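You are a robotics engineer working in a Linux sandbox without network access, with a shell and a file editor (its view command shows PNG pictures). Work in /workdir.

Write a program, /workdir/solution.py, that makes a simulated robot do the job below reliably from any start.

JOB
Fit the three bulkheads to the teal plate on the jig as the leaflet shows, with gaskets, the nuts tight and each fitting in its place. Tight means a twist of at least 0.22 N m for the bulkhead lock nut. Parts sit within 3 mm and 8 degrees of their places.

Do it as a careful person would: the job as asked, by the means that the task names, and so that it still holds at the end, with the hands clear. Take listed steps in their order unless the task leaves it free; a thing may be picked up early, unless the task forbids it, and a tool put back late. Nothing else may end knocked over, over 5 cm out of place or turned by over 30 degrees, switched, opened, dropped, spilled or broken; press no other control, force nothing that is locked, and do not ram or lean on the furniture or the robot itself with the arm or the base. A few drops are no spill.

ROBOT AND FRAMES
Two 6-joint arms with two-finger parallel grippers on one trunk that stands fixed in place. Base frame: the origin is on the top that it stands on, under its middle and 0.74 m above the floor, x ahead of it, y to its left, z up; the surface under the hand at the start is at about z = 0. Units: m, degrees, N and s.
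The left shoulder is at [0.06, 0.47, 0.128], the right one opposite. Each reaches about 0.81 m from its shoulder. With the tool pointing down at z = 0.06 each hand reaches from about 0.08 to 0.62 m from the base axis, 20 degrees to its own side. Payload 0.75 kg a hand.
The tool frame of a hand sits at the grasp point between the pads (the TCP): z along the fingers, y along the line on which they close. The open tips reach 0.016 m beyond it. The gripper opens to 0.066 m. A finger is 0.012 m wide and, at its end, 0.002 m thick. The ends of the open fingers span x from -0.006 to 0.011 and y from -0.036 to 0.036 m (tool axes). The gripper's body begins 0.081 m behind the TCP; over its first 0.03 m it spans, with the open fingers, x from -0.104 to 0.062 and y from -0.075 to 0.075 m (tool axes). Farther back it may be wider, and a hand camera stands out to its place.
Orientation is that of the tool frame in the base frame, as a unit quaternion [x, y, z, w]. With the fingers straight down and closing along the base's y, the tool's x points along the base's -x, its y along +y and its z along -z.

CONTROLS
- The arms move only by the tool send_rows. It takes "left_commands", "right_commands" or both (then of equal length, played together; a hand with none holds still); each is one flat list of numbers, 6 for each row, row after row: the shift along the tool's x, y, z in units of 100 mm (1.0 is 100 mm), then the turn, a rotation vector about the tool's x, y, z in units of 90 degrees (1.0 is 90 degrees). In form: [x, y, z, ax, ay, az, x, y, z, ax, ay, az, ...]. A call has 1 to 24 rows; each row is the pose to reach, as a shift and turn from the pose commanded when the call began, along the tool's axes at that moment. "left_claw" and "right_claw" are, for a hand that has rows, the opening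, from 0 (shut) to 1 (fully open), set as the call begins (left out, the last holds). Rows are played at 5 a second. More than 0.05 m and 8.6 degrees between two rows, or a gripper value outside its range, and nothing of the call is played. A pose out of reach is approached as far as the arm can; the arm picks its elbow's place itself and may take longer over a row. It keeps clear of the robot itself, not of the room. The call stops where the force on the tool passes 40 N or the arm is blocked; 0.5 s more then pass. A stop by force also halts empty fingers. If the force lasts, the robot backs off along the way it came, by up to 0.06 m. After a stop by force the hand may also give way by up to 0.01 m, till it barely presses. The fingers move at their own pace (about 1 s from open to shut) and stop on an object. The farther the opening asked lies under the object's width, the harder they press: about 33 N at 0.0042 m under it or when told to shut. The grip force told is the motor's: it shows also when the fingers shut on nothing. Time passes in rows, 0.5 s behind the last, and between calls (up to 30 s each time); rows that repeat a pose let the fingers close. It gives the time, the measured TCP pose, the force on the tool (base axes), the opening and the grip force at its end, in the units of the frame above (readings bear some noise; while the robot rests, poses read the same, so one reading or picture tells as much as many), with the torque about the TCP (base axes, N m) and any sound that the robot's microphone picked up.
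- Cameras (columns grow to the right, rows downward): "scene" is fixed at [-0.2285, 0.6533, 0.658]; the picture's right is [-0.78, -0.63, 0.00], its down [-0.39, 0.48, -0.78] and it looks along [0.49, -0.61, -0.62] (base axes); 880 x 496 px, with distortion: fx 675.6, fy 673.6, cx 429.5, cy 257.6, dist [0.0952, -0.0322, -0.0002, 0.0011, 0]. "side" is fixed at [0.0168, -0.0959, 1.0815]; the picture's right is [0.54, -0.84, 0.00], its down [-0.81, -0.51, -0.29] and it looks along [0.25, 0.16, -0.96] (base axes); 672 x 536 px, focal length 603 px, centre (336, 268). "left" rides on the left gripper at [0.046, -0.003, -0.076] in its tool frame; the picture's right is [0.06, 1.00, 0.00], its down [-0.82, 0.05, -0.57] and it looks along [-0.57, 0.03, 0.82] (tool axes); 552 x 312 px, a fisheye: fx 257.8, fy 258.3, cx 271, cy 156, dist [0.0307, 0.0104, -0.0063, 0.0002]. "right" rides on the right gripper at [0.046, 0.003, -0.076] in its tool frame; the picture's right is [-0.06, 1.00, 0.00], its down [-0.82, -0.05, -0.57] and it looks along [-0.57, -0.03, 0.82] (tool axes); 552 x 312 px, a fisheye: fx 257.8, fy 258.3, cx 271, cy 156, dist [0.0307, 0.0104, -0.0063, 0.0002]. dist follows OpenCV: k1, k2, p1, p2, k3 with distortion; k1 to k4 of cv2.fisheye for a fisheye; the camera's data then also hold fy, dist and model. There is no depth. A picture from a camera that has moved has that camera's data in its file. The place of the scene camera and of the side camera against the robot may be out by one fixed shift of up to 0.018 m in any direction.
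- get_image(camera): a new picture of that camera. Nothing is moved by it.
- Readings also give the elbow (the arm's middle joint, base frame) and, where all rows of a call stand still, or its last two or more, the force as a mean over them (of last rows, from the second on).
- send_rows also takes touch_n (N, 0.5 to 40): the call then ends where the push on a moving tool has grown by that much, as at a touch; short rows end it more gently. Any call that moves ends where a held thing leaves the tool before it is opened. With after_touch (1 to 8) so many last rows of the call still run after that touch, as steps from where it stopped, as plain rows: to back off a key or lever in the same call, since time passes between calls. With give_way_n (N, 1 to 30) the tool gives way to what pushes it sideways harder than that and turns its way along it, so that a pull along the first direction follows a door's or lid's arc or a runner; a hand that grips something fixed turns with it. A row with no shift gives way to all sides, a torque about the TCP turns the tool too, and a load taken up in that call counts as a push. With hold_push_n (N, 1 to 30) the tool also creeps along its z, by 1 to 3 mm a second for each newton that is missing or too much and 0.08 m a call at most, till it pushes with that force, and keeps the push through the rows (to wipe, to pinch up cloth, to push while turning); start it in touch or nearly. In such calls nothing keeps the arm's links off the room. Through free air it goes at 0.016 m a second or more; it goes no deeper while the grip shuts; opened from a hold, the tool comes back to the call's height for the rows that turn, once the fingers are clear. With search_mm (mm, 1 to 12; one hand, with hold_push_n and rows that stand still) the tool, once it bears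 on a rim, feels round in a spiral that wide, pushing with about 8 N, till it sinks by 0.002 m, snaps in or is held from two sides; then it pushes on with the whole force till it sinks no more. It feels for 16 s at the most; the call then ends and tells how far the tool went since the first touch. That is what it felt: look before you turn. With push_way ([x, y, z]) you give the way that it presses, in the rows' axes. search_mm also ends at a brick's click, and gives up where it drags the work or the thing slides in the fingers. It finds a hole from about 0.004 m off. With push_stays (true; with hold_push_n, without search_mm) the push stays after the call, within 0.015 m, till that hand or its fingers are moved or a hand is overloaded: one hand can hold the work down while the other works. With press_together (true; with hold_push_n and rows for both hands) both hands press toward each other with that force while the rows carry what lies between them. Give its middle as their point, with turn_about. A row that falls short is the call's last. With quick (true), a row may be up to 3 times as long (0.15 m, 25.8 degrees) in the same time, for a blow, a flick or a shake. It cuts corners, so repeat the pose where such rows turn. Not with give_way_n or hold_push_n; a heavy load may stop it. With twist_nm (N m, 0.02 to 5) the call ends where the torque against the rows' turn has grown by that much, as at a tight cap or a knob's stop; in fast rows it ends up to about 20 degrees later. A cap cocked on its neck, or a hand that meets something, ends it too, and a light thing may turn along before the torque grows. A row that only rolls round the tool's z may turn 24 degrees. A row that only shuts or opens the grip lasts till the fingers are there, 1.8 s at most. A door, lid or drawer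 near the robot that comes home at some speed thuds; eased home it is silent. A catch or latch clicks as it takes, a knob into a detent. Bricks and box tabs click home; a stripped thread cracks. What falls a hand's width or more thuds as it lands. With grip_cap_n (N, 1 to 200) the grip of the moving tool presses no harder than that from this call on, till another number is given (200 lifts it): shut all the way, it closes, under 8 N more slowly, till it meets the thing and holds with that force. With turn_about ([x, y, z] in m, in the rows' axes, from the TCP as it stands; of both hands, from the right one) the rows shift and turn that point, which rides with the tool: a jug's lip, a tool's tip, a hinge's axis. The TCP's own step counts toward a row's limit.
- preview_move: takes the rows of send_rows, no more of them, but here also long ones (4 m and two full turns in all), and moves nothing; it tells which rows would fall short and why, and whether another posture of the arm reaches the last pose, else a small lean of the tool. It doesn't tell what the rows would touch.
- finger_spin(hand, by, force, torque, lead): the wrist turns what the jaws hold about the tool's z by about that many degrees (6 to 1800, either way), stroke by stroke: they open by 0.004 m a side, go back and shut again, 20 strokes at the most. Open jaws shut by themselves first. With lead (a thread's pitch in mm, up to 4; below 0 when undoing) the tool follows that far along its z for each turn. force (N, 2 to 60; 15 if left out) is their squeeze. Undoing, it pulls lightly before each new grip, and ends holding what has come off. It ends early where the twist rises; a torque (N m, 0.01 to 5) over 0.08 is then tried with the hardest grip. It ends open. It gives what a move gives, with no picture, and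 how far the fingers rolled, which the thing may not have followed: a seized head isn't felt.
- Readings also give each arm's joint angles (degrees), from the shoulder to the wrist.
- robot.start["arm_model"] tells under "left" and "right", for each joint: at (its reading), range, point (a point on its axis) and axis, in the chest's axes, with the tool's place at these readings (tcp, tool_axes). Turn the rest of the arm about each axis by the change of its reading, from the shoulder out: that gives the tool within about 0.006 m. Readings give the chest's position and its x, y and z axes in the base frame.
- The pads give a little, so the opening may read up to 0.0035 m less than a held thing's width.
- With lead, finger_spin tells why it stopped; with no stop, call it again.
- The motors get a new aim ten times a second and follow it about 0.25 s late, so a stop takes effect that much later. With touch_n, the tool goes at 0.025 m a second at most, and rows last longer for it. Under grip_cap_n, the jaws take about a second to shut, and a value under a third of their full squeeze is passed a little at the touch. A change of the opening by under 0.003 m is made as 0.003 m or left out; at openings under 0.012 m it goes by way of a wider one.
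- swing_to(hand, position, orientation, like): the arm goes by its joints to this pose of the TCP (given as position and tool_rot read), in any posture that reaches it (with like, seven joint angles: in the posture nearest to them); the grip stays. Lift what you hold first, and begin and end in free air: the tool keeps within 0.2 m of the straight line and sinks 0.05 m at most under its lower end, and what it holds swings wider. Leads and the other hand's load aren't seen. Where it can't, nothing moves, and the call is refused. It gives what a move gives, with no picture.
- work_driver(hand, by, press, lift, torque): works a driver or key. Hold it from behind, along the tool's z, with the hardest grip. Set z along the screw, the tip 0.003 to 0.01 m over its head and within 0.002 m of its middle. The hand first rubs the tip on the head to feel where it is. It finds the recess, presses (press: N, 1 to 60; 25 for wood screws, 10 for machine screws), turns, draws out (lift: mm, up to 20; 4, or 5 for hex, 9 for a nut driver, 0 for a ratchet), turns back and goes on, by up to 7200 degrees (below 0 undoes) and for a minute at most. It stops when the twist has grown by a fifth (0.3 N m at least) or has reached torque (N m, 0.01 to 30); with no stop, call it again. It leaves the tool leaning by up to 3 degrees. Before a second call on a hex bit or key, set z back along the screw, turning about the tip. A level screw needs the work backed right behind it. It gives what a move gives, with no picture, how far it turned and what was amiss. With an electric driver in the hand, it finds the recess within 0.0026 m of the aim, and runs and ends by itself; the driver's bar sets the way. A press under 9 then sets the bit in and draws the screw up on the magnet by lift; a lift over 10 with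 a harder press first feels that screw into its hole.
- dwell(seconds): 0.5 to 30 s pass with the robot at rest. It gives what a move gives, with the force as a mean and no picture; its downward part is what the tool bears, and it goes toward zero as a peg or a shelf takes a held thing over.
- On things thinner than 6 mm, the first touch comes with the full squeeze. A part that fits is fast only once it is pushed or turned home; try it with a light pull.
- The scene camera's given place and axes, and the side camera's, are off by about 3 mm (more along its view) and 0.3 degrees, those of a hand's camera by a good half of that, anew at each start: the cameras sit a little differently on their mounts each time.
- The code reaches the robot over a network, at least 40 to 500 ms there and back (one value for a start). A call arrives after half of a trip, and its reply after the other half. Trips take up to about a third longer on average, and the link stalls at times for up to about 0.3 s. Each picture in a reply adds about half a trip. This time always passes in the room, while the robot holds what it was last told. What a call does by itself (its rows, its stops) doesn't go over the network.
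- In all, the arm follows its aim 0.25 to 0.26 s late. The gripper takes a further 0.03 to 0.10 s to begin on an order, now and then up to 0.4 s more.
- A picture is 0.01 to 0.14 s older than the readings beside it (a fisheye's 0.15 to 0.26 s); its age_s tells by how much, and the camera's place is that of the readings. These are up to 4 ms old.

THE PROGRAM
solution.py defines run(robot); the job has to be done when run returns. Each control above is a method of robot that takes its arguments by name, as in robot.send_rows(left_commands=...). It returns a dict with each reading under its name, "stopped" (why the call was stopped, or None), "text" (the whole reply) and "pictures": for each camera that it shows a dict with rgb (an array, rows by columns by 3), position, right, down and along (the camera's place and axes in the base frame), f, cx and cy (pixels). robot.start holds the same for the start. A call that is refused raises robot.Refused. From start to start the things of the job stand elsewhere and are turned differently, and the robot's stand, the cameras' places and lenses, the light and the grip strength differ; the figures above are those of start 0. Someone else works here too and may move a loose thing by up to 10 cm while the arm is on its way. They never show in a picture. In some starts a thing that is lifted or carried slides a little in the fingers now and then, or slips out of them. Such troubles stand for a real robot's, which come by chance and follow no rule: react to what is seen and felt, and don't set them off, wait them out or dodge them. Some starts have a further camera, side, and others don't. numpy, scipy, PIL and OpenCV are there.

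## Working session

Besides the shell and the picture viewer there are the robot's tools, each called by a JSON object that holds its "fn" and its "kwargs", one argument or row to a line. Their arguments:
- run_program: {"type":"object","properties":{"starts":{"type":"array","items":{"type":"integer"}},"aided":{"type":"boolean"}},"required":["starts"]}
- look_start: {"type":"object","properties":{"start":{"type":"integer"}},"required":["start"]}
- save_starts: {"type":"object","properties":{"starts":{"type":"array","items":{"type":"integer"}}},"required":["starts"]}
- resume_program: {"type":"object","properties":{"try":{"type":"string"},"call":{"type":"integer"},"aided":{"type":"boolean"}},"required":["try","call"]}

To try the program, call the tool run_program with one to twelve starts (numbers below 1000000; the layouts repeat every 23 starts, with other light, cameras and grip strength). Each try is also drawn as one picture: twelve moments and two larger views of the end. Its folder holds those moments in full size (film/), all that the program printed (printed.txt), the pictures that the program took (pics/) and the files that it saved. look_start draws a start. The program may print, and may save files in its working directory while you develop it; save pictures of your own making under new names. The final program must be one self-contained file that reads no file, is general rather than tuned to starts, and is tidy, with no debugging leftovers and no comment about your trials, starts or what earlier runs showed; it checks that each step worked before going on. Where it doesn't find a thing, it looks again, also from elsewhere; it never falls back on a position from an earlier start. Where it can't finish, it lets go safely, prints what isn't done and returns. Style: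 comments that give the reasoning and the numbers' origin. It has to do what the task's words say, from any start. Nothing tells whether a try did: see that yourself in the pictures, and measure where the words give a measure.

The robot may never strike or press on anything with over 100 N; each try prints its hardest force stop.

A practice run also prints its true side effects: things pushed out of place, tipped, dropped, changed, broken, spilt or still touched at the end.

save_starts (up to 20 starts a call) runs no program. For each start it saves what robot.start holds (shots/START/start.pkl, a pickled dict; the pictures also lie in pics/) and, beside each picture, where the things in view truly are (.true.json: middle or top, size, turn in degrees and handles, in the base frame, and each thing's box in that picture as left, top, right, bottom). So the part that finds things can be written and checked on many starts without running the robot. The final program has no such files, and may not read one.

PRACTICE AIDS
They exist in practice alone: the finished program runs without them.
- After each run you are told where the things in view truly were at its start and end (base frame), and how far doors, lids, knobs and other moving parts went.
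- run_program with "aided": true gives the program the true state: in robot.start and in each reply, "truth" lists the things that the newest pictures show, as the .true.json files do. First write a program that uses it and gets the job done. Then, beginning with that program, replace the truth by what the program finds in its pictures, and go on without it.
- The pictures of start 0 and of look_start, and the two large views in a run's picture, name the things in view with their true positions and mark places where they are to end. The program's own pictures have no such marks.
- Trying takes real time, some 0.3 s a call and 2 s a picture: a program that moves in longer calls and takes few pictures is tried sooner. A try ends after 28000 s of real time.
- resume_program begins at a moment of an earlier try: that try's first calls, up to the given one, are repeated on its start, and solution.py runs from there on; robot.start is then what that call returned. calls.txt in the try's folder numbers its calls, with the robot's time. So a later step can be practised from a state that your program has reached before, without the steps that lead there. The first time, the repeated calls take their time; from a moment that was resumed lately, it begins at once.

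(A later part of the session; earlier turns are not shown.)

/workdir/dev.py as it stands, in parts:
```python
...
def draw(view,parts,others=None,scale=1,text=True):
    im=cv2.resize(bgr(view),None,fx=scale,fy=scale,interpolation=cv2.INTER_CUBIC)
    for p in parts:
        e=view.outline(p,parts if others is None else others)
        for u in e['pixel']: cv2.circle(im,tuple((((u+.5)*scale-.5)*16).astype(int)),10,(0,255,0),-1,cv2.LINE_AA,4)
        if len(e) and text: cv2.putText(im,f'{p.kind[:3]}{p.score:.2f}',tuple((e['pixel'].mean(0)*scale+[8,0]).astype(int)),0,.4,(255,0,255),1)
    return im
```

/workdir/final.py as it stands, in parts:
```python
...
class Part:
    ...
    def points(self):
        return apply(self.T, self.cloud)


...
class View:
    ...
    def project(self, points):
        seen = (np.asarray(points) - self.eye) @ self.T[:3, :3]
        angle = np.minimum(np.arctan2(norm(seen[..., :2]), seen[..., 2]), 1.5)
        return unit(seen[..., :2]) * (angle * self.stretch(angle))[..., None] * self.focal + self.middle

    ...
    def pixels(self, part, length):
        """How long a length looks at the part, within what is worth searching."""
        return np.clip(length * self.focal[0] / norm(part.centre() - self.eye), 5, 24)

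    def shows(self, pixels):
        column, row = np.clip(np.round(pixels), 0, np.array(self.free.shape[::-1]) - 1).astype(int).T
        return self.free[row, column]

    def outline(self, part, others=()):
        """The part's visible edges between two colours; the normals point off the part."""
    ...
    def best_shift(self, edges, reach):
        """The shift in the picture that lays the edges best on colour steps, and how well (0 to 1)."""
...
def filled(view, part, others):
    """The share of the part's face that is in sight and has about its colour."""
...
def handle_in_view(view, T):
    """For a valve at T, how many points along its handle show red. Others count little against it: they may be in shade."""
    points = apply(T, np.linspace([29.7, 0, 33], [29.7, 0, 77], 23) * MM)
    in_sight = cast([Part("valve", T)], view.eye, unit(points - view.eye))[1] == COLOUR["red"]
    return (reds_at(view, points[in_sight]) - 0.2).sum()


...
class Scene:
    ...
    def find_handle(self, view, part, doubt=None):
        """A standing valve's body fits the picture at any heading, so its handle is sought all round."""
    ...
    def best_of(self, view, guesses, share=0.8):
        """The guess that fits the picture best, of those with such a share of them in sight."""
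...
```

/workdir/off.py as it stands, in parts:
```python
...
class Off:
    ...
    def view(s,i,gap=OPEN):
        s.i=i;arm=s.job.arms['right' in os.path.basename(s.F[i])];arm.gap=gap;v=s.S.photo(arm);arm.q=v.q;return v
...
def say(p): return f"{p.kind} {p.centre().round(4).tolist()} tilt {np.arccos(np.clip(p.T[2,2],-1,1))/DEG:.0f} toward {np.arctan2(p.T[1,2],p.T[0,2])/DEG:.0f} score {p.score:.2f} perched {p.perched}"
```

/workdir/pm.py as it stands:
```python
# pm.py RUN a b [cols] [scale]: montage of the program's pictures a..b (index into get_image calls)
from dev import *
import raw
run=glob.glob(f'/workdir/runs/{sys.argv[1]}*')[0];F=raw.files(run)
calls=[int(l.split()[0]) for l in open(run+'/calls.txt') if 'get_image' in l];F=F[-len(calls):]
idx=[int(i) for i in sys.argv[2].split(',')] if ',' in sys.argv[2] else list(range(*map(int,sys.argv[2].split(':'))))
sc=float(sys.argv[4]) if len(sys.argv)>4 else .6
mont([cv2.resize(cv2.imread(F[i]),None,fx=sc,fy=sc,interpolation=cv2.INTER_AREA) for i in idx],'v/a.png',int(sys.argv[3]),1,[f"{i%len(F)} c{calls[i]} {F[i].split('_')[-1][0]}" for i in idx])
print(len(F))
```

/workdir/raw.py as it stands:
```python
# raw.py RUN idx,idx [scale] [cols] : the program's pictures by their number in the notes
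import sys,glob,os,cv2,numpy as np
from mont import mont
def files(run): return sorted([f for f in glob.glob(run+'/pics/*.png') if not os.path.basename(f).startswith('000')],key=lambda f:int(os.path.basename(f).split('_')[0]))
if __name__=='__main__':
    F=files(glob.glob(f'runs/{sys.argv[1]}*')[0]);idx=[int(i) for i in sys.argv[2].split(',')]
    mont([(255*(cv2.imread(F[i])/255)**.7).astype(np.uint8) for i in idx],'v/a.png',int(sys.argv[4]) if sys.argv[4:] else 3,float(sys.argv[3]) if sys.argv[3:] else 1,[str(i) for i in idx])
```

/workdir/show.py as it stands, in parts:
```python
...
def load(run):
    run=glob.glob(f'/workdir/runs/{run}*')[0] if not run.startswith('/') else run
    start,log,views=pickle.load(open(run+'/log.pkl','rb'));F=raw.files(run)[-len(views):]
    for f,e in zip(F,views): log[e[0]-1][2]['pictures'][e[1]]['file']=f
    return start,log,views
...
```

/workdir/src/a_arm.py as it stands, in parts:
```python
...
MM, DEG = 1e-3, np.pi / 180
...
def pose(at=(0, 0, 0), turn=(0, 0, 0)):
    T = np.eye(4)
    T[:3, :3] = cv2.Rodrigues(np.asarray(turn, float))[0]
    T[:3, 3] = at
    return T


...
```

```bash
cd /workdir && grep -v "jig score" runs/051_start2026/notes.txt | cut -c1-200; python pm.py 051_start2026 -3:0 3 0.8
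```

```text
#45 p-1 plan 180 h107/l0 h30/l0
#48 p0 closely ('valve', np.float64(0.71)) [0.9 -0.6 0.8]
#50 p1 closely ('valve', np.float64(0.7)) [-0.2 0.4 1.1]
#53 p1 gripped valve 27.70 22.00 [-0.7 -0.6 -1.3]
#55 p2 hold 0.20 1.01 [-0.2 0.0 -0.2 -0.1 0.4 4.4]
#59 p3 hold 0.61 0.86 [0.0 0.0 0.0 0.0 0.0 0.0]
#61 p3 touch 0 [-1.3 0.1 1.3 0.1 -0.1 0.3]
#62 p3 touch 5 [-1.5 0.1 1.2 -0.1 -0.1 0.3]
#63 p3 set down 1.80
#64 p3 watch before h35/l1 model [103.9 40.1 1.8] [-0.1 0.1] [[0.101, 0.043, 0.045], 0, -88.0]
#66 p3 watch after  h35/l1 model [103.7 41.0 1.9] [-0.1 -0.1] [[0.101, 0.044, 0.044], 0, -88.0]
#68 p3 watch end    h35/l0 model [102.2 40.8 33.6] [0.1 -0.1] [[0.101, 0.044, 0.044], 0, -88.0]
#68 p3 plan -60 h30/l0 h150/l0
#70 p4 closely ('valve', np.float64(0.73)) [-1.4 0.7 0.9]
#72 p5 closely ('valve', np.float64(0.71)) [0.3 0.7 -0.2]
#76 p5 gripped valve 27.00 22.10 [-0.3 -0.1 -1.8]
#78 p6 hold 0.36 0.82 [1.1 -0.0 -0.0 -0.2 0.3 0.1]
#82 p7 hold 0.56 0.81 [0.0 0.0 0.0 0.0 0.0 0.0]
#84 p7 touch 0 [1.0 -0.8 0.5 -0.2 -0.0 -0.1]
#85 p7 touch 0 [1.0 -0.5 -0.6 -0.4 -0.1 -0.0]
#86 p7 set down -0.27
#87 p7 watch before h150/l0 model [106.4 39.7 -0.3] [-0.1 0.2] [[0.115, 0.036, 0.044], 1, 32.0]
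#89 p7 watch after  h150/l0 model [106.3 38.4 -0.2] [-0.1 0.5] [[0.114, 0.036, 0.044], 0, 32.0]
#91 p7 watch end    h150/l0 model [107.5 39.5 32.1] [-0.3 0.5] [[0.114, 0.036, 0.044], 0, 32.0]
#91 p7 plan 180 h150/l0 h30/l0
#93 p8 closely ('valve', np.float64(0.61)) [-0.1 1.3 -0.8]
#95 p9 closely ('valve', np.float64(0.61)) [0.0 -0.0 0.9]
#100 p9 gripped valve 27.40 21.70 [0.6 -0.1 -1.5]
#102 p10 hold 0.62 0.97 [0.4 -0.7 0.2 0.5 0.5 0.9]
#106 p11 hold 0.59 0.84 [0.0 0.0 0.0 0.0 0.0 0.0]
#108 p11 touch 0 [-0.4 -1.2 0.6 0.0 0.1 -0.1]
#109 p11 touch 0 [-0.3 -0.7 0.5 -0.0 0.2 -0.1]
#110 p11 set down 0.69
#111 p11 watch before h31/l0 model [104.5 39.3 0.7] [0.1 0.0] [[0.101, 0.042, 0.044], 0, -88.0]
#113 p11 watch after  h31/l0 model [103.6 39.5 0.8] [0.4 -0.0] [[0.1, 0.042, 0.044], 0, -88.0]
#115 p11 watch end    h31/l0 model [104.3 38.9 32.8] [0.3 -0.0] [[0.1, 0.042, 0.044], 0, -88.0]
#115 p11 plan 0 h-0/l0 h180/l0
#117 p12 closely
Traceback (most recent call last):
  File "solution.py", line 2060, in dev_run
    try: body(job)
         ~~~~^^^^^
  File "solution.py", line 2094, in body
    job.pick(arm,valve,grip)
    ~~~~~~~~^^^^^^^^^^^^^^^^
  File "solution.py", line 1635, in pick
    self.look_closely(arm, part)
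    ~~~~~~~~~~~~~~~~~^^^^^^^^^^^
  File "solution.py", line 1607, in look_closely
    raise Lost(part)
<run_path>.Lost: lost sight or hold of a valve
23
```

View /workdir/v/a.png

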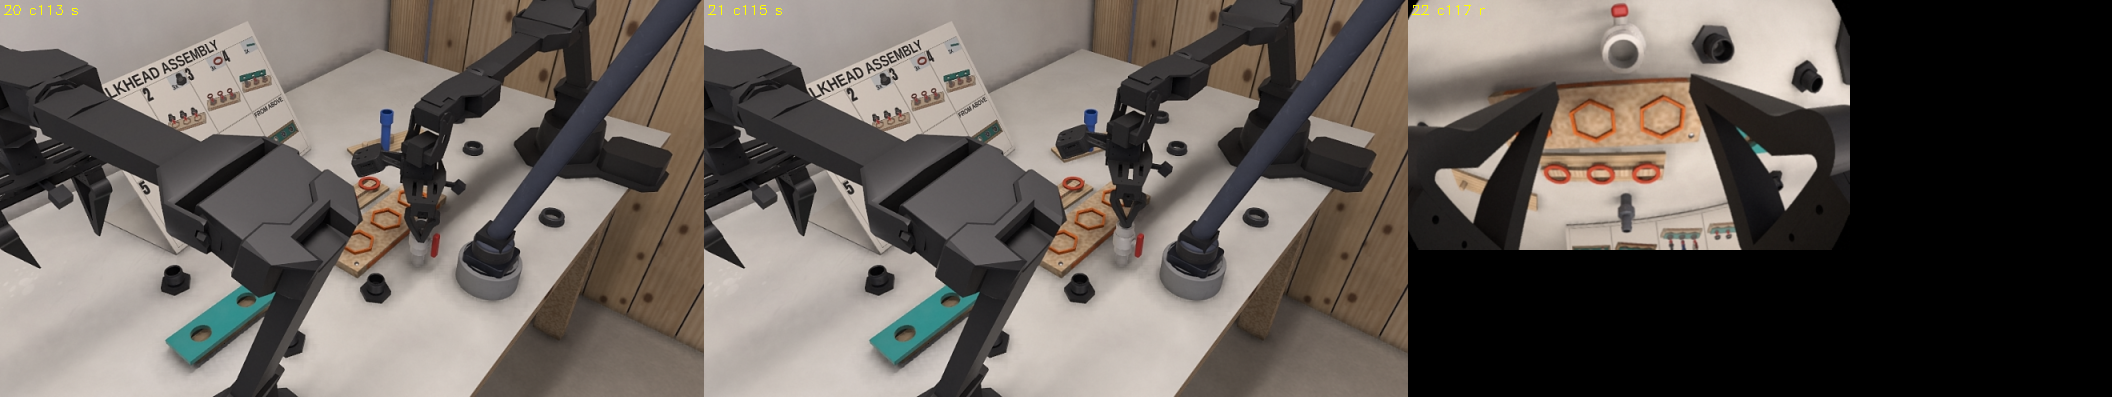

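```bash
cd /workdir && cat src/d_scene.py
```

```text
# ---------------------------------------------------------------- what lies where

COUNT = dict(bulkhead=3, gasket=3, plate=1, nut=3, barb=1, pipe=1, valve=1)
FITTINGS = ("valve", "pipe", "barb")  # from left to right, as the leaflet shows them from above
WARM, DARK = ("red", "orange"), ("black", "grey")
# Blobs of these colours hint at these kinds, if their area (square mm) is plausible.
HINTS = {("teal",): dict(plate=(5000, 22000)), ("blue",): dict(pipe=(250, 4000)),
         WARM: dict(gasket=(200, 1600), valve=(25, 900)), ("white",): dict(valve=(150, 4000)),
         DARK: dict(bulkhead=(700, 5000), nut=(400, 5000), barb=(200, 5000))}
# What a colour may pass for in gloss or shadow.
ALIKE = dict(black=DARK + ("shade",), grey=DARK + ("shade",), blue=DARK + ("blue",), red=WARM, teal=("teal",),
             bore=DARK + ("blue",), white=("white", "table", "shade"), shade=DARK + ("white", "table", "shade"))
# Heights (mm) of what a thing may lie on: its rest or board, or the table.
LEVELS = dict(gasket=(17, 0), plate=(20, 0))
# Headings to try for a standing part; round ones need one.
HEADINGS = dict(bulkhead=(0, 20, 40), plate=range(0, 180, 6), valve=range(0, 360, 30))
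# Other ways to rest, as the axis' angle from upright and a spin about the axis. They follow from
# the shapes: two rims touch the table, or the valve's handle does, alone or with the body or the foot.
TOPPLED = dict(pipe=((86.6, 0),), barb=((90, 0), (80, 0), (101, 0)), valve=((90, 67), (90, -67), (90, 0), (54, 0)),
               bulkhead=((108, 0), (180, 0), (180, 30)), nut=((105, 0), (180, 0)),
               gasket=((20, 0), (45, 0), (70, 0)))  # a gasket may lean on anything
# The leaflet's ink, by which its stand is found. It is 0.42 m wide, 0.265 m high and leans back by 0.16 m.
INK = np.array([[" .:#".index(mark) for mark in row] for row in (
    " :....:........:::...       ",
    " .     :.   :::   .:.:    . ",
    "       .    :::   ....   .. ",
    "                            ",
    " ####:: ..: .  : .   .###:. ",
    "     .  .::::..::#:: .::##: ",
    "                            ",
    "      ..     .       ...... ",
    " .   .#:.                   ",
    "               . .          ",
    "  :  .  ..: . .###:: ###### ",
    " :##:#. ::#.:  .::##.:::::: ",
    "          ..:               ",
    "                            ")], np.float32)
PLAY = np.array([0.4 * MM, 0.4 * MM, 0.3 * MM, 0.3 * DEG, 0.3 * DEG, 1.5 * DEG])  # of a part in its seat, one sigma
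TOP = np.mgrid[-0.12:0.62:0.006, -0.75:0.75:0.006, 0:1].reshape(3, -1).T  # a grid over the table


def upright(part):
    return part.T[2, 2] > np.cos(25 * DEG)


def looseness(part):
    """How far (one sigma) a part that lies about may be from where it is thought to be."""
    if abs(part.T[2, 2]) < 0.9:
        return np.array([20 * MM, 20 * MM, (5 if part.perched else 2) * MM, 4 * DEG, 4 * DEG, 20 * DEG])
    height = 5 if part.perched or part.kind in FITTINGS else 0.2  # fittings may stand on an 8 mm board
    tilt = 4 if part.perched else 0.2
    return np.array([20 * MM, 20 * MM, height * MM, tilt * DEG, tilt * DEG, (20 if part.kind in HEADINGS else 0.01) * DEG])


def toppled(kind):
    """The other ways to rest, at every heading."""
    return [pose(turn=heading * DEG * Z) @ pose(turn=tilt * DEG * Y) @ pose(turn=spin * DEG * Z)
            for tilt, spin in TOPPLED.get(kind, ()) for heading in range(0, 360 if tilt < 180 else 1, 20)]


def in_reach_zone(points):
    """The top in front of the robot, without the arms' and the trunk's feet."""
    x, y = points[..., 0], abs(points[..., 1])
    return (-0.12 < x) & (x < 0.62) & (y < 0.75) & (np.hypot(x - 0.06, y - 0.47) > 0.1) & (np.hypot(x, y) > 0.06)


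def colours_of(view, names):
    """The pixels whose nearest colour of the palette is one of these, with the table as white."""
    if view.colours is None:
        rows, columns = np.indices(view.free.shape)[:, ::4, ::4].reshape(2, -1)
        on_top = in_reach_zone(view.at_height(np.c_[columns, rows], 0)) & view.free[rows, columns]
        logs = view.logs[rows, columns][on_top if on_top.sum() > 50 else view.free[rows, columns]]
        table = np.median(logs[logs[:, 2] >= np.percentile(logs[:, 2], 60)], 0)
        off = (view.logs - table + LOG_COLOUR[0]).astype(np.float32)[:, :, None] - LOG_COLOUR[:COLOUR["bore"]].astype(np.float32)
        view.colours = np.where(view.free, ((off ** 2).sum(3) - 2.5 * off.mean(3) ** 2).argmin(2), -1)
    return np.isin(view.colours, [COLOUR[name] for name in names]).astype(np.uint8)


def filled(view, part, others):
    """The share of the part's face that is in sight and has about its colour."""
    left, top, width, height = cv2.boundingRect(hull(view, part.points()))
    step = int(np.sqrt(width * height) / 30) + 1
    pixels = np.mgrid[left:left + width:step, top:top + height:step].reshape(2, -1).T
    pixels = pixels[view.shows(pixels)]
    rays = view.rays(pixels)
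    depth, colour, who = cast([part], view.eye, rays)
    clear, good = depth < cast(others, view.eye, rays)[0] + 5 * MM, np.zeros(len(pixels), bool)
    for name, alike in ALIKE.items():
        mask = colours_of(view, alike)
        if name == "red":  # blur takes a pixel off either side, which is half of a gasket's wall from afar
            mask = cv2.dilate(mask, np.ones((3, 3), np.uint8))
        good |= (colour == COLOUR[name]) & (mask[pixels[:, 1], pixels[:, 0]] > 0)
    return (good & clear).sum() / max((who == 0).sum(), 1)


def reds_at(view, points):
    """Whether the picture is red at each of those points that it shows."""
    pixels = view.project(points)
    column, row = pixels[view.shows(pixels)].round().astype(int).T
    return colours_of(view, WARM)[row, column] > 0


def handle_in_view(view, T):
    """For a valve at T, how many points along its handle show red. Others count little against it: they may be in shade."""
    points = apply(T, np.linspace([29.7, 0, 33], [29.7, 0, 77], 23) * MM)
    in_sight = cast([Part("valve", T)], view.eye, unit(points - view.eye))[1] == COLOUR["red"]
    return (reds_at(view, points[in_sight]) - 0.2).sum()


def hull(view, points):
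    return cv2.convexHull(view.project(points).round().astype(np.int32))


def find_leaflet(views):
    """Points all over the leaflet's face: slides its ink along each plane that it may stand in."""
    up, across = np.meshgrid(np.linspace(0.965, 0.035, len(INK)), np.arange(0.55, -0.55, -0.015), indexing="ij")
    strip, inks, best = np.stack([0.16 * up, across, 0.265 * up], -1), [], (0, np.zeros((0, 3)))
    for view in views:
        thin = cv2.morphologyEx(view.logs.mean(2), cv2.MORPH_BLACKHAT, np.ones((21, 21), np.uint8))
        inks.append(cv2.GaussianBlur(np.minimum(thin, 0.7) * view.free, (0, 0), 3).astype(np.float32))
    for x in np.arange(0.3, 0.62, 0.01):
        for heading in np.arange(-24, 25, 3) * DEG:
            points = apply(pose(x * X, heading * Z), strip)
            seen = sum(sample(ink, view.project(points)) for view, ink in zip(views, inks))
            scores = cv2.matchTemplate(seen, INK, cv2.TM_CCOEFF_NORMED)[0]
            if scores.max() > best[0]:
                best = scores.max(), points[:, scores.argmax():scores.argmax() + INK.shape[1]].reshape(-1, 3)
    return best


class Scene:
    """Finds and follows the parts, and calibrates the arms on them as a Kalman filter would."""

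    def __init__(self, robot, arms):
        self.robot, self.arms = robot, arms
        self.jig, self.loose, self.built, self.leaflet = None, [], [], np.zeros((0, 3))
        self.votes = np.zeros((3, len(TOP)))  # how often each spot was seen, as wood, and as bare table
        # The filter's state: the errors of both arms, then the pose of the jig.
        self.doubt = np.diag(np.r_[ARM_DOUBT, ARM_DOUBT, 0.05, 0.05, 1e-5, 1e-5, 1e-5, 0.2] ** 2)
        for arm in arms:
            picture = robot.start["pictures"][arm.name]
            arm.given_mount = arm.mount = inverse(arm.chain(arm.q)[0]) @ camera_pose(picture)
            arm.sight = View(picture, arm, arm.q, arm.mount)  # for working out what a pose would show
            self.find_mount(arm.sight)

    def over_jig(self, points, margin):
        return (abs(apply(inverse(self.jig.T), points)[..., :2]) < np.array([140, 45]) * MM + margin).all(-1)

    def everything(self):
        return ([self.jig] if self.jig else []) + self.built + self.loose + [arm.held for arm in self.arms if arm.held]

    @staticmethod
    def find_mount(view):
        """The camera sits up to some millimetres off its given place; the open fingers tell by how much."""
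        arm, shift = view.arm, np.zeros(3)
        if arm.mount is not arm.given_mount or view.gap < OPEN - 1 * MM:
            return
        for reach in (9, 6, 4, 2):
            edges = view.finger_edges()
            found = view.match(edges, reach)
            for _ in range(3):
                misfit, slope = view.misfit(found["own"], found)
                weighted = slope.T / (1 + (3 * misfit / reach) ** 2)
                shift += np.linalg.solve(weighted @ slope + np.eye(3) / 0.005 ** 2, weighted @ misfit)
                view.T = pose(shift) @ arm.given_mount
        if (abs(misfit) < 0.8).sum() > 0.7 * len(edges):
            arm.mount = view.T

    def photo(self, arm):
        picture = self.robot.get_image(camera=arm.name)["pictures"][arm.name]
        view = View(picture, arm, arm.unchain(camera_pose(picture) @ inverse(arm.given_mount)), arm.mount)
        self.find_mount(view)
        self.place(view)
        return view

    def block(self, arm):
        return np.arange(len(ARM_DOUBT)) + self.arms.index(arm) * len(ARM_DOUBT)

    def place(self, view):
        """Gives the view its pose, and forgets the part of the arm's error that was another posture's."""
        arm, rest = view.arm, self.block(view.arm)[POSTURE_REST]
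        arm.errors[POSTURE_REST] = self.doubt[rest] = self.doubt[:, rest] = 0
        self.doubt[rest, rest] = ARM_DOUBT[POSTURE_REST] ** 2
        view.T = arm.tool(view.q) @ arm.mount
        if arm.held:
            arm.held.T = arm.tool(view.q) @ arm.hold

    def influence(self, view):
        """How the twists of the camera and of the jig depend on the filter's state."""
        G, to_camera = np.zeros((12, len(self.doubt))), lever(view.T[:3, :3] @ -inverse(view.arm.mount)[:3, 3])
        G[:6, self.block(view.arm)], G[6:, -6:] = to_camera @ view.arm.sensitivity(view.q), np.eye(6)
        return G

    def keep(self, G, before, twists, after):
        """Hands what a fit found out about the camera and the jig on to the filter's state."""
        gain = self.doubt @ G.T @ np.linalg.inv(before)
        self.doubt -= gain @ (before - after) @ gain.T
        self.doubt = (self.doubt + self.doubt.T) / 2
        for arm in self.arms:
            arm.errors += gain[self.block(arm)] @ twists

    def calibrate(self, view):
        """Learns from the jig and from what is built on it, if the view shows enough of them."""
        parts, camera, G = [self.jig] + self.built, view.T, self.influence(view)
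        for part in self.built:
            part.T = self.jig.T @ part.seat
        before, poses = G @ self.doubt @ G.T, [part.T for part in parts]
        outlines = [view.outline(part, self.everything()) for part in parts]
        counts = [len(edges) for edges in outlines]
        if sum(counts) < 30:
            return
        # The built parts go with the jig, but for their play.
        tied = block_diag(np.eye(6), np.vstack([lever((part.T - self.jig.T)[:3, 3]) for part in parts]))
        doubt = tied @ before @ tied.T + np.diag(np.r_[np.zeros(12), np.tile(PLAY, len(self.built))] ** 2)
        spread = np.sqrt(np.trace(before[3:6, 3:6]) + np.trace(before[6:9, 6:9]) / norm(self.jig.centre() - view.eye) ** 2)
        shift, _ = view.best_shift(np.concatenate(outlines), np.clip(3 * spread * view.focal[0], 4, 30))
        twists, after = fit(view, parts, self.everything(), doubt, (6, 4, 2, 2), [shift] * len(parts))
        note("jig score", np.average([part.score for part in parts], weights=counts), twists[:3] * 1e3)
        if np.average([part.score for part in parts], weights=counts) >= 0.4:
            self.keep(G, before, twists[:12], after[:12, :12])
        else:
            view.T = camera
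            for part, T in zip(parts, poses):
                part.T = T

    def in_hand(self, view, fresh=False):
        """Measures how the held part sits in the fingers. Later views only count if it has clearly slid."""
        def measure(swivel, scale, reach):
            part.T, part.score = tool @ pose(TIPS, swivel * DEG * Y) @ pose(-TIPS) @ arm.hold, 0.0
            edges, slack = view.outline(part, others), lever((part.T - tool @ pose(TIPS))[:3, 3]) @ axes * sigmas * scale
            if len(edges) >= 12:
                fit(view, [part], others, block_diag(1e-12 * np.eye(6), slack @ slack.T), (5, 3, 2), [view.best_shift(edges, reach)[0]])
            return part.score * (part.score > 0.6 * part.fair), inverse(tool) @ part.T

        arm, part, others = view.arm, view.arm.held, self.everything()
        tool = view.T @ inverse(arm.mount)
        part.T, axes = tool @ arm.hold, block_diag(tool[:3, :3], tool[:3, :3])
        # The pads set it sideways; it may slide between them and swivel about the fingertips.
        sigmas = np.array([0.8 * MM, 0.4 * MM, 0.8 * MM, 0.5 * DEG, 1 * DEG, (2 if part.kind in HEADINGS else 0.01) * DEG])
        as_was = view.rate(part, others)
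        score, hold = max([(as_was, arm.hold)] + ([measure(0, 1, 6)] if fresh else []), key=lambda entry: entry[0])
        swivels = (0, -12, 12, -24, 24, -36, 36) if score < part.fair else (0,)
        slid = [measure(swivel, [4, 1, 4, 1, 4, 2], 15) for swivel in swivels]
        score, best = max([(score + 0.25, hold)] + slid, key=lambda entry: entry[0])
        note("hold" if best is hold else "SLID", as_was, score, twist_between(arm.hold, best) / np.repeat([MM, DEG], 3))
        arm.hold, part.T = best, tool @ best

    def learn(self, view, parts):
        """Fits the camera and the given loose parts together and keeps what that tells."""
        G = self.influence(view)[:6]
        before = G @ self.doubt @ G.T
        doubt = block_diag(before, *[np.diag(looseness(part) ** 2) for part in parts])
        twists, after = fit(view, parts, self.everything(), doubt, (3, 2))
        self.keep(G, before, twists[:6], after[:6, :6])

    def trial(self, view, part, reach, doubt=None):
        """Moves one part to where the picture shows it, if that is within so many pixels, and scores it."""
        G, camera, others = self.influence(view)[:6], view.T, self.everything()
        edges, part.score = view.outline(part, others), 0.0
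        if len(edges) >= 12:
            doubt = block_diag(G @ self.doubt @ G.T, np.diag((looseness(part) if doubt is None else doubt) ** 2))
            fit(view, [part], others, doubt, (5, 3, 2), [view.best_shift(edges, reach)[0]])
        view.T = camera
        return part.score

    def find_handle(self, view, part, doubt=None):
        """A standing valve's body fits the picture at any heading, so its handle is sought all round."""
        if part.kind == "valve" and upright(part):
            turns = np.arange(-180, 180, 3) * DEG
            reds = np.array([handle_in_view(view, part.T @ pose(turn=turn * Z)) for turn in turns])
            turn = np.angle(np.exp(1j * turns)[reds > 0.8 * reds.max()].sum())
            other = Part("valve", part.T @ pose(turn=turn * Z), part.perched)
            self.trial(view, other, 6, doubt)
            part.score, part.T = max(((each.score * (handle_in_view(view, each.T) >= 0), each.T) for each in (part, other)),
                                     key=lambda entry: entry[0])

    def blobs(self, view, colours):
        """Middle (pixels) and area (square mm) of the patches of these colours that nothing known explains."""
        mask, known = colours_of(view, colours), np.zeros(view.free.shape, np.uint8)
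        rows, columns = np.nonzero(cv2.dilate(mask, np.ones((7, 7), np.uint8)))
        _, colour, who = cast(self.everything(), view.eye, view.rays(np.c_[columns, rows]))
        known[rows, columns] = (who >= 0) & np.isin(colour, [COLOUR[name] for name in colours + ("shade",)])
        mask[cv2.dilate(known, np.ones((7, 7), np.uint8)) > 0] = 0
        _, _, stats, middles = cv2.connectedComponentsWithStats(mask)
        for pixels, middle in zip(stats[1:, cv2.CC_STAT_AREA], middles[1:]):
            spot = view.at_height(middle, 0.015)[0]
            distance = norm(spot - view.eye)
            printed = len(self.leaflet) and cv2.pointPolygonTest(hull(view, self.leaflet), tuple(middle), False) > 0
            # A tall fitting's top may show in front of the robot's feet; dark patches there are the robot itself.
            on_top = in_reach_zone(spot) or colours != DARK and in_reach_zone(view.at_height(middle, 0.08)[0])
            if pixels >= 10 and on_top and distance < 0.55 and not printed:
                yield middle, pixels * (distance / view.focal[0] / MM) ** 2

    def guesses(self, view, kind, colours, middle, fallen):
        """The part in each of its resting poses, with its coloured piece at the blob's middle.

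        A fallen one may have toppled, and may have landed on the work or on a board."""
        rests, levels = [pose(turn=heading * DEG * Z) for heading in HEADINGS.get(kind, (0,))], LEVELS.get(kind, (0,))
        if fallen:
            rests += toppled(kind)
            spot = view.at_height(middle, 0.03)[0]
            if self.over_jig(spot, 20 * MM):
                levels += (19, 28, 38, 50)
            elif norm((self.boards() - spot)[:, :2]).min(initial=FAR) < 25 * MM:
                levels += (8, 16)
        coloured = np.vstack([solid.points for solid in SHAPES[kind] if solid.colour in [COLOUR[name] for name in colours]])
        anchors = [(coloured.min(0) + coloured.max(0)) / 2] + [90 * MM * Z] * (kind == "pipe")  # its shaft may pass for black
        for rest, level, anchor in product(rests, levels, anchors):
            part = Part(kind, rest, level not in LEVELS.get(kind, (0,)) or kind == "gasket" and rest[2, 2] < 0.99)
            part.T = raised(rest, level * MM - part.points()[:, 2].min())
            anchor = apply(part.T, anchor)
            part.T = pose(view.at_height(middle, anchor[2])[0] - anchor) @ part.T
            yield part

    def best_of(self, view, guesses, share=0.8):
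        """The guess that fits the picture best, of those with such a share of them in sight."""
        ranked = []
        for part in guesses:
            if view.shows(view.project(part.points())).mean() > share:
                edges = view.outline(part)
                if len(edges) >= 20:
                    ranked.append((view.best_shift(edges, view.pixels(part, 12 * MM))[1], part))
        ranked = [part for rating, part in sorted(ranked, key=lambda entry: -entry[0]) if rating > 0.3]
        best = [part for kind in SHAPES for part in [part for part in ranked if part.kind == kind][:2]]
        return max(best, key=lambda part: self.trial(view, part, view.pixels(part, 12 * MM)), default=None)

    def find_jig(self, view):
        """Any ring of the pockets' size may be any of the three; the jig lies about across the robot."""
        rings = [view.at_height(middle, 24 * MM)[0] * [1, 1, 0] for middle, area in self.blobs(view, WARM) if 150 < area < 2000]
        jig = self.best_of(view, (Part("jig", pose(ring, heading * DEG * Z) @ pose(x * MM * X))
                                  for ring in rings for x in STATIONS for heading in range(-114, -65, 6)), 0.7)
        self.jig = jig if jig and jig.score > 0.6 else None

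    def in_sight(self, view, part):
        return (norm(part.centre() - view.eye) < 0.5 and view.shows(view.project(part.points())).mean() > 0.8
                and len(view.outline(part, self.everything())) > 0.8 * len(view.outline(part)))

    def missing(self):
        kinds = [part.kind for part in self.everything()]
        return [kind for kind, count in COUNT.items() if kinds.count(kind) < count]

    def notice(self, views):
        """Takes in what pictures show of the loose parts: standing ones first, fallen ones if any are missing."""
        self.confirm(views)
        for fallen in (False, True):
            sought = self.missing() if fallen else COUNT
            for view in views:
                self.place(view)
                for colours, kinds in HINTS.items():
                    for middle, area in list(self.blobs(view, colours)):
                        fitting = [kind for kind, (least, most) in kinds.items() if kind in sought and least < area < most]
                        part = self.best_of(view, (guess for kind in fitting for guess in self.guesses(view, kind, colours, middle, fallen)))
                        if part and part.score > part.fair and filled(view, part, self.everything()) > 0.65:
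                            self.add(part.seen_in(view))
            self.confirm(views)

    def recognise(self, view, part):
        """A list of the part as this view shows it, or an empty one. From afar nut and bulkhead look alike."""
        guesses = [Part(part.kind, part.T, part.perched)]
        if part.kind in ("nut", "bulkhead") and upright(part):
            guesses += [Part(kind, part.T @ pose(turn=heading * DEG * Z), part.perched)
                        for kind, heading in (("nut", 0), ("bulkhead", 20), ("bulkhead", 40))]
        elif part.kind == "gasket" and (part.perched or not upright(part)):
            guesses += [Part("gasket", pose(part.T[:3, 3]) @ rest, True) for rest in toppled("gasket")]
        elif part.kind in LEVELS and not part.perched:  # a single far picture hardly tells its rest from the table
            guesses = [Part(part.kind, raised(part.T, level * MM - part.T[2, 3])) for level in LEVELS[part.kind]]
        elif part.kind in FITTINGS and upright(part) and not part.perched:  # on the table or on its 8 mm board
            guesses = [Part(part.kind, raised(part.T, np.clip(part.T[2, 3], 0, 8 * MM) - part.T[2, 3]))]
        elif part.kind in FITTINGS and not upright(part):  # end for end, about its middle or its thickest part
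            guesses += [Part(part.kind, part.T @ pose((part.height + more * MM) * Z, np.pi * X), part.perched) for more in (0, 20)]
        again = self.best_of(view, guesses, 0.5)
        if again:
            self.find_handle(view, again)
        return [again.seen_in(view)] if again and again.score > 0.6 * again.fair and filled(view, again, []) > 0.5 else []

    def confirm(self, views):
        """Keeps each loose part that most of the views with it in sight bear out, as the best of them shows it."""
        for part in list(self.loose):
            found, expected = [], []
            for view in views:
                self.place(view)
                if self.in_sight(view, part):
                    expected.append(view)
            self.loose.remove(part)
            for view in expected:
                self.place(view)
                found += self.recognise(view, part)
            if 2 * len(found) > len(expected) or not expected:
                self.add(max(found or [part], key=Part.worth))

    def add(self, part):
        """Of two parts on one spot only the better seen one is real."""
        rivals = [other for other in self.loose if norm((other.centre() - part.centre())[:2]) < 35 * MM]
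        if all(other.worth() < part.worth() for other in rivals):
            self.loose = [other for other in self.loose if other not in rivals] + [part]

    def at_seat(self, view, kind, seat):
        """The part as the view shows it, in its seat or hung up at some height over it."""
        tries = [Part(kind, raised(self.jig.T @ seat, lift * MM), True) for lift in (0, 6, 12, 18, 24)]
        for k, part in enumerate(tries):
            doubt = np.array([MM, MM, 2 * MM, DEG, DEG, 2 * DEG]) * ([2, 2, 1.5, 4, 4, 2] if k else 1)
            self.trial(view, part, 9 if k else 4, doubt)
            self.find_handle(view, part, doubt)
            if kind == "gasket" and k == 0:  # red on the orange ring makes hardly any edge, so colour has to tell
                stub = apply(self.jig.T @ seat, np.mgrid[-8:9:4, -8:9:4, 14:25:2].reshape(3, -1).T * MM)
                part.score = (part.score + 0.2) * (reds_at(view, stub).sum() < 2)  # none of it hangs on the stub
            part.score *= filled(view, part, self.everything()) > 0.6
        if kind == "gasket":  # or it hangs askew on the stub's rim
            tries += self.recognise(view, Part(kind, raised(self.jig.T @ seat, 18 * MM), True))
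        note("at seat", np.array([part.score for part in tries] + [0.0]) * 10)
        # The tries that are hung up have more freedom to fit, so they have to be clearly better.
        return max(tries, key=lambda part: part.score + 0.2 * (part is tries[0])).seen_in(view)

    def boards(self, rim=20 * MM):
        """Points on the wooden boards, taken to be so high at the rim; along the middle may be 28 mm pegs."""
        seen, wood, _ = self.votes
        boards = (wood > 0.5 * seen) & (seen > 0) & ~self.over_jig(TOP, 10 * MM)
        inland = cKDTree(TOP[~boards]).query(TOP[boards])[0]
        return TOP[boards] + np.where(inland > 15 * MM, 28 * MM, rim)[:, None] * Z

    def vote(self, view):
        pixels = view.project(TOP + 8 * MM * Z)
        seen = np.nonzero(view.shows(pixels) & (norm(TOP - view.eye) < 0.5))[0]
        column, row = pixels[seen].round().astype(int).T
        self.votes[:, seen] += [np.ones(len(seen)), colours_of(view, ["wood"])[row, column],
                                colours_of(view, ["table", "white", "shade"])[row, column]]
```

```bash
cd /workdir && cat dev.py replay.py | head -80; sed -n 1,218p src/c_view.py
```

```text
import pickle,types,time,glob,sys,numpy as np,cv2
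from mont import mont
from lay import things
np.set_printoptions(precision=2,suppress=True,linewidth=180)
NAMES={'bulkhead plate':'plate','small bulkhead':'bulkhead','bulkhead gasket':'gasket','drain valve':'valve','overflow pipe':'pipe','return barb':'barb','bulkhead lock nut':'nut','bulkhead leaflet':'leaflet','gasket board':'gboard','fitting board':'fboard','plate rest':'rest'}
def truth(s):
    T={(t['name'],tuple(np.round(t['centre'],2))):t for t in things(s%23)+(things(s%23+23) if s%23+23<40 else [])}
    return [(NAMES[t['name']],np.array(t['centre']),t) for t in T.values() if t['name'] in NAMES]
def source(): return ''.join(open(f).read() for f in sorted(glob.glob('/workdir/src/[a-h]_*.py')))
def bgr(view): return np.clip(255*view.light**(1/2.2),0,255).astype(np.uint8)[...,::-1].copy()
def draw(view,parts,others=None,scale=1,text=True):
    im=cv2.resize(bgr(view),None,fx=scale,fy=scale,interpolation=cv2.INTER_CUBIC)
    for p in parts:
        e=view.outline(p,parts if others is None else others)
        for u in e['pixel']: cv2.circle(im,tuple((((u+.5)*scale-.5)*16).astype(int)),10,(0,255,0),-1,cv2.LINE_AA,4)
        if len(e) and text: cv2.putText(im,f'{p.kind[:3]}{p.score:.2f}',tuple((e['pixel'].mean(0)*scale+[8,0]).astype(int)),0,.4,(255,0,255),1)
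    return im
# replay.py RUN xN : runs the present code against the recorded replies as long as the calls agree in kind
from dev import *
import os
run=glob.glob(f'/workdir/runs/{sys.argv[1]}*')[0];start,log,_=pickle.load(open(run+'/log.pkl','rb'))
code=source()+open('/workdir/src/x_dev.py').read()+open(f'/workdir/src/{sys.argv[2]}.py').read()
os.makedirs('/tmp/rp',exist_ok=True);os.chdir('/tmp/rp');open('sol.py','w').write(code);exec(compile(code,'/tmp/rp/sol.py','exec'))
class Refused(Exception): pass
class Fake:
    def __init__(s): s.start=start;s.i=0;s.Refused=Refused
    def __getattr__(s,name):
        def call(**k):
            if s.i>=len(log) or log[s.i][0]!=name: raise SystemExit(f'diverged at {s.i}')
            s.i+=1;r=log[s.i-1][2]
            if isinstance(r,str): raise Refused(r)
            return r
        return call
try: run(Fake())
except SystemExit as e: print(e);dump(types.SimpleNamespace(start=start))


# ---------------------------------------------------------------- pictures

# The silhouette of one finger, from its back over the tip to its far edge (tool frame, y from
# the pad), and further points that take in the knuckle. Triangulated from the hand cameras.
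FINGER = np.array([[21.5, 24, -43], [9.15, 0.3, 16.45], [-0.45, -0.4, 14.7], [-22.9, 5.5, -50.7]]) * MM
KNUCKLE = np.array([[-20, 6, -66], [10, 90, -72], [33, 90, -49], [32, 20, -48], [22.5, 20, -34]]) * MM
TIPS = np.array([3, 0, 15.5]) * MM  # the middle between the fingertips
EDGE = np.dtype([("own", float, 3), ("pixel", float, 2), ("normal", float, 2), ("inside", int), ("outside", int)])


def camera_pose(picture):
    turn = Rotation.from_matrix(np.c_[picture["right"], picture["down"], picture["along"]])
    return pose(picture["position"], turn.as_rotvec())


def sample(image, pixels, how=cv2.INTER_LINEAR):
    pixels = pixels.astype(np.float32)
    return cv2.remap(image, pixels[..., 0], pixels[..., 1], how, borderMode=cv2.BORDER_REPLICATE)


def step_weights(edges):
    """Weights on the log colours that make the expected step across each edge count 1.

    Where the hue changes, brightness counts little: shadows change that as well. Dark things are
    the exception, since their sides mirror the hue of what is round them."""
    step = LOG_COLOUR[edges["outside"]] - LOG_COLOUR[edges["inside"]]
    grey = step.mean(1, keepdims=True)
    weights = step - grey * np.where((norm(step - grey) > 0.3) & (edges["inside"] != COLOUR["black"]), 0.9, 0)[:, None]
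    return weights / (weights * step).sum(1, keepdims=True)


def agreement(misfit, edges):
    """The share of an outline that is borne out; a misfit of 0.8 pixels counts half."""
    return (0.5 ** ((misfit / 0.8) ** 2)).sum() / max(len(edges), 15)


def faint(edges):
    """White on the table: by the light it is the brighter or the darker of the two."""
    return (edges["inside"] == COLOUR["white"]) & (edges["outside"] == COLOUR["table"])


class View:
    """A picture of a hand's fisheye camera. T is the camera's pose, q the arm's reading."""

    def __init__(self, picture, arm, q, mount):
        self.arm, self.q, self.gap, self.T, self.colours = arm, q, arm.gap, mount, None
        self.focal = np.array([picture["f"], picture["fy"]])
        self.middle, self.bend = np.array([picture["cx"], picture["cy"]]), picture["dist"]
        # Blur mixes light, not pixel values, so edges lie true only in linear light.
        self.light = cv2.GaussianBlur((picture["rgb"].astype(np.float32) / 255) ** 2.2, (0, 0), 0.6)
        self.logs = np.log(255 * self.light ** (1 / 2.2) + 8)
        rows, columns = np.indices(self.light.shape[:2])
        free = (np.hypot(columns - self.middle[0], rows - self.middle[1]) < 1.09 * self.focal[0]).astype(np.uint8)
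        for corners in self.fingers(np.vstack([FINGER[1:], KNUCKLE])):
            border = np.linspace(corners, np.roll(corners, -1, 0), 8, axis=1).reshape(-1, 3)
            cv2.fillPoly(free, [self.project(border).round().astype(np.int32)], 0)
        self.free = cv2.erode(free, np.ones((7, 7), np.uint8), borderValue=0) > 0

    def fingers(self, points):
        return [(points + self.gap / 2 * Y) * [1, side, 1] for side in (1, -1)]

    @property
    def eye(self):
        return self.T[:3, 3]

    def stretch(self, angle):
        return 1 + np.polyval([*self.bend[::-1], 0], angle * angle)

    def project(self, points):
        seen = (np.asarray(points) - self.eye) @ self.T[:3, :3]
        angle = np.minimum(np.arctan2(norm(seen[..., :2]), seen[..., 2]), 1.5)
        return unit(seen[..., :2]) * (angle * self.stretch(angle))[..., None] * self.focal + self.middle

    def rays(self, pixels):
        off = (np.atleast_2d(pixels) - self.middle) / self.focal
        angle = norm(off)
        for _ in range(5):
            angle = norm(off) / self.stretch(angle)
        return np.c_[unit(off) * np.sin(angle)[:, None], np.cos(angle)] @ self.T[:3, :3].T

    def at_height(self, pixels, z):
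        rays = self.rays(pixels)
        return self.eye + rays * ((z - self.eye[2]) / np.minimum(rays[:, 2:], -1e-3))

    def pixels(self, part, length):
        """How long a length looks at the part, within what is worth searching."""
        return np.clip(length * self.focal[0] / norm(part.centre() - self.eye), 5, 24)

    def shows(self, pixels):
        column, row = np.clip(np.round(pixels), 0, np.array(self.free.shape[::-1]) - 1).astype(int).T
        return self.free[row, column]

    def outline(self, part, others=()):
        """The part's visible edges between two colours; the normals point off the part."""
        own_eye = apply(inverse(part.T), self.eye)
        own, ways = (np.vstack(column) for column in zip(*[solid.edges(own_eye) for solid in part.solids]))
        points = apply(part.T, own)
        keep = self.shows(self.project(points))
        own, points, ways = own[keep], points[keep], ways[keep] @ part.T[:3, :3].T
        rays = unit(points - self.eye)
        across = unit(np.cross(rays, ways))
        # Two rays graze the edge, and two more make sure that no other edge is within 1.6 pixels.
        fan = rays + np.array([-1.6, -0.05, 0.05, 1.6])[:, None, None] / self.focal[0] * across
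        parts = [part] + [other for other in others if other is not part]
        depth, colour, who = (a.reshape(4, -1) for a in cast(parts, self.eye, unit(fan.reshape(-1, 3))))
        first = depth[1] < depth[2]
        keep = ((colour[0] == colour[1]) & (colour[1] != colour[2]) & (colour[2] == colour[3]) & ~MURKY[colour[1:3]].all(0)
                & (abs(depth[1:3].min(0) - norm(points - self.eye)) < 3 * MM) & (np.where(first, who[1], who[2]) == 0))
        edges = np.zeros(len(own), EDGE)
        edges["own"], edges["pixel"] = own, self.project(points)
        edges["normal"] = self.normals(points, ways, across * np.where(first, 1, -1)[:, None])
        edges["inside"], edges["outside"] = np.where(first, colour[1:3], colour[2:0:-1])
        return edges[keep]

    def normals(self, points, ways, outward):
        pixels = self.project(points)
        normals = unit(self.project(points + 1e-4 * ways) - pixels)[:, ::-1] * [1, -1]
        return normals * np.sign(((self.project(points + 1e-4 * outward) - pixels) * normals).sum(1))[:, None]

    def best_shift(self, edges, reach):
        """The shift in the picture that lays the edges best on colour steps, and how well (0 to 1)."""
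        edges = edges[::len(edges) // 120 + 1]
        steps = np.arange(-reach, reach + 1, 1.5)
        shifts = np.stack(np.meshgrid(steps, steps), -1).reshape(-1, 2)
        out, inn = (sample(self.logs, (edges["pixel"] + side * edges["normal"])[:, None] + shifts) for side in (1.7, -1.7))
        strength = ((out - inn) * step_weights(edges)[:, None]).sum(2)
        strength[faint(edges)] = abs(strength[faint(edges)])
        scores = np.clip(strength / 0.6, -0.3, 1).mean(0)
        return shifts[scores.argmax()], scores.max()

    def match(self, edges, reach):
        """Moves each edge along its normal to the nearest step of its kind; drops those with none."""
        if not len(edges):
            return edges
        offsets = np.arange(-reach - 2, reach + 2.01, 0.5)
        line = edges["pixel"][:, None] + edges["normal"][:, None] * offsets[:, None]
        light, logs = sample(self.light, line, cv2.INTER_CUBIC), sample(self.logs, line)
        strength = ((logs[:, 8:] - logs[:, :-8]) * step_weights(edges)[:, None]).sum(2)
        strength[faint(edges)] = abs(strength[faint(edges)])
        offsets, each = offsets[4:-4], np.arange(len(edges))
        best = np.argmax(np.minimum(strength, 1) * (1 - 0.4 * (offsets / reach) ** 2) + 0.05 * strength, 1)
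        # Near that step the edge is where the light changes fastest, to a part of a pixel.
        level = (light * unit(light[each, best + 8] - light[each, best])[:, None]).sum(2)
        slope = level[:, 6:-2] - level[:, 2:-6]
        peak = np.argmax(np.where(abs(np.arange(len(offsets)) - best[:, None]) <= 3, slope, -9), 1).clip(1, len(offsets) - 2)
        before, top, after = (slope[each, peak + k] for k in (-1, 0, 1))
        offset = offsets[peak] + 0.25 * (before - after) / np.minimum(before - 2 * top + after, -1e-6)
        found = edges.copy()
        found["pixel"] += found["normal"] * offset[:, None]
        return found[(strength[each, best] > 0.2) & (top >= np.maximum(before, after))]

    def misfit(self, points, found):
        """Pixels from the found edges to their points, and how that changes as a point shifts."""
        def along_normal(moved):
            return ((self.project(moved) - found["pixel"]) * found["normal"]).sum(-1)

        misfit = along_normal(points)
        return misfit, ((along_normal(points + 1e-5 * np.eye(3)[:, None]) - misfit) / 1e-5).T

    def rate(self, part, others):
        edges = self.outline(part, others)
        found = self.match(edges, 2)
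        return agreement(self.misfit(apply(part.T, found["own"]), found)[0], edges)

    def finger_edges(self):
        """The outline of the open fingers; T has to be the camera's pose in the tool frame."""
        pieces = []
        for side, corners in zip((1, -1), self.fingers(FINGER)):
            for a, b, span in zip(corners, corners[1:], ((0.3, 0.95, 14), (0.3, 0.7, 3), (0.06, 0.6, 14))):
                edges = np.zeros(span[2], EDGE)
                edges["own"] = a + np.linspace(*span)[:, None] * (b - a)
                edges["pixel"], edges["inside"] = self.project(edges["own"]), COLOUR["black"]
                way = unit(self.project(edges["own"] + 1e-4 * (b - a)) - edges["pixel"])
                edges["normal"] = way[:, ::-1] * [-side, side]
                pieces.append(edges)
        return np.concatenate(pieces)


def fit(view, parts, others, doubt, reaches, shifts=None):
    """Lays the parts' outlines on the picture's edges by robust least squares.

    The unknowns are a twist of the camera, a twist of each part, and by how many pixels each
    outline looks too wide. doubt is the covariance of the twists. The parts and the view are
    moved; the twists are returned with their new covariance. Each part's score becomes the
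    share of its outline that is borne out."""
    camera, starts, count = view.T, [part.T for part in parts], len(doubt)
    prior = block_diag(np.linalg.inv(doubt), np.eye(len(parts)) / 0.2 ** 2)
    unknown = np.zeros(len(prior))
    for reach in reaches:
        outlines = [view.outline(part, others) for part in parts]
        for edges, shift in zip(outlines, shifts or []):
            edges["pixel"] += shift
        matches = [view.match(edges, reach) for edges in outlines]
        for round_ in range(3):
            normal, gradient = prior.copy(), prior @ unknown
            for k, (part, found) in enumerate(zip(parts, matches)):
                points = apply(part.T, found["own"])
                misfit, slope = view.misfit(points, found)
                misfit += unknown[count + k]
                J = np.zeros((len(found), len(unknown)))
                J[:, :6] = -np.c_[slope, np.cross(points - view.eye, slope)]
                J[:, 6 * k + 6:6 * k + 12] = np.c_[slope, np.cross(points - part.T[:3, 3], slope)]
                J[:, count + k] = 1
                # Neighbouring points err alike, so an outline counts as 60 points of half a pixel at most.
                weight = min(1, 60 / max(len(found), 1)) / 0.5 ** 2 / np.where(faint(found), 4, 1)
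                if round_ or not shifts:
                    weight = weight / (1 + (3 * misfit / reach) ** 2)
                normal += J.T @ (J * weight[:, None])
                gradient += J.T @ (weight * misfit)
                part.score = agreement(misfit, outlines[k])
            unknown -= np.linalg.solve(normal, gradient)
            view.T = nudge(camera, unknown[:6])
            for k, part in enumerate(parts):
                part.T = nudge(starts[k], unknown[6 * k + 6:6 * k + 12])
        shifts = None
    return unknown[:count], np.linalg.inv(normal)[:count, :count]
```

```bash
cd /workdir && cat > t61.py <<'EOF'
from off import *
import pickle
run=glob.glob('runs/051_start2026*')[0]
st=pickle.load(open(sorted(glob.glob(run+'/ck*.pkl'))[-1],'rb'))
o=Off('051_start2026');S=o.S
def P(d):
    p=Part(d['kind'],d['T']);vars(p).update(d);return p
for a,d in zip(o.job.arms,st['arms']):
    for k in('errors','mount','given_mount'): setattr(a,k,d[k])
S.jig=P(st['jig']);S.loose=[P(d) for d in st['loose']];S.doubt=st['doubt'];S.leaflet=st['leaflet']
print([say(p) for p in S.loose if p.kind=='valve'])
S.loose=[p for p in S.loose if p.kind!='valve']
v=o.view(-1)
part=Part('valve',pose([.105,.04,0],180*DEG*Z))
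print('shows',v.shows(v.project(part.points())).mean(),len(v.outline(part)),v.best_shift(v.outline(part),v.pixels(part,12*MM)))
a=S.best_of(v,[Part('valve',part.T)],.5)
ims=[draw(v,[part],scale=2)[:260,350:750]]
if a:
    print(say(a));ims.append(draw(v,[a],scale=2)[:260,350:750]);S.find_handle(v,a);print(say(a),filled(v,a,[]),handle_in_view(v,a.T));ims.append(draw(v,[a],scale=2)[:260,350:750])
cv2.imwrite('v/a.png',np.hstack(ims))
EOF
python t61.py
```

```text
[]
shows 1.0 105 (array([ 0.16, -2.84]), np.float64(0.8820862003295991))
valve [0.0953, 0.0402, 0.0432] tilt 0 toward 139 score 0.75 perched False
valve [0.0953, 0.0402, 0.0432] tilt 0 toward 139 score 0.00 perched False 0.9914772727272727 -4.600000000000001
```

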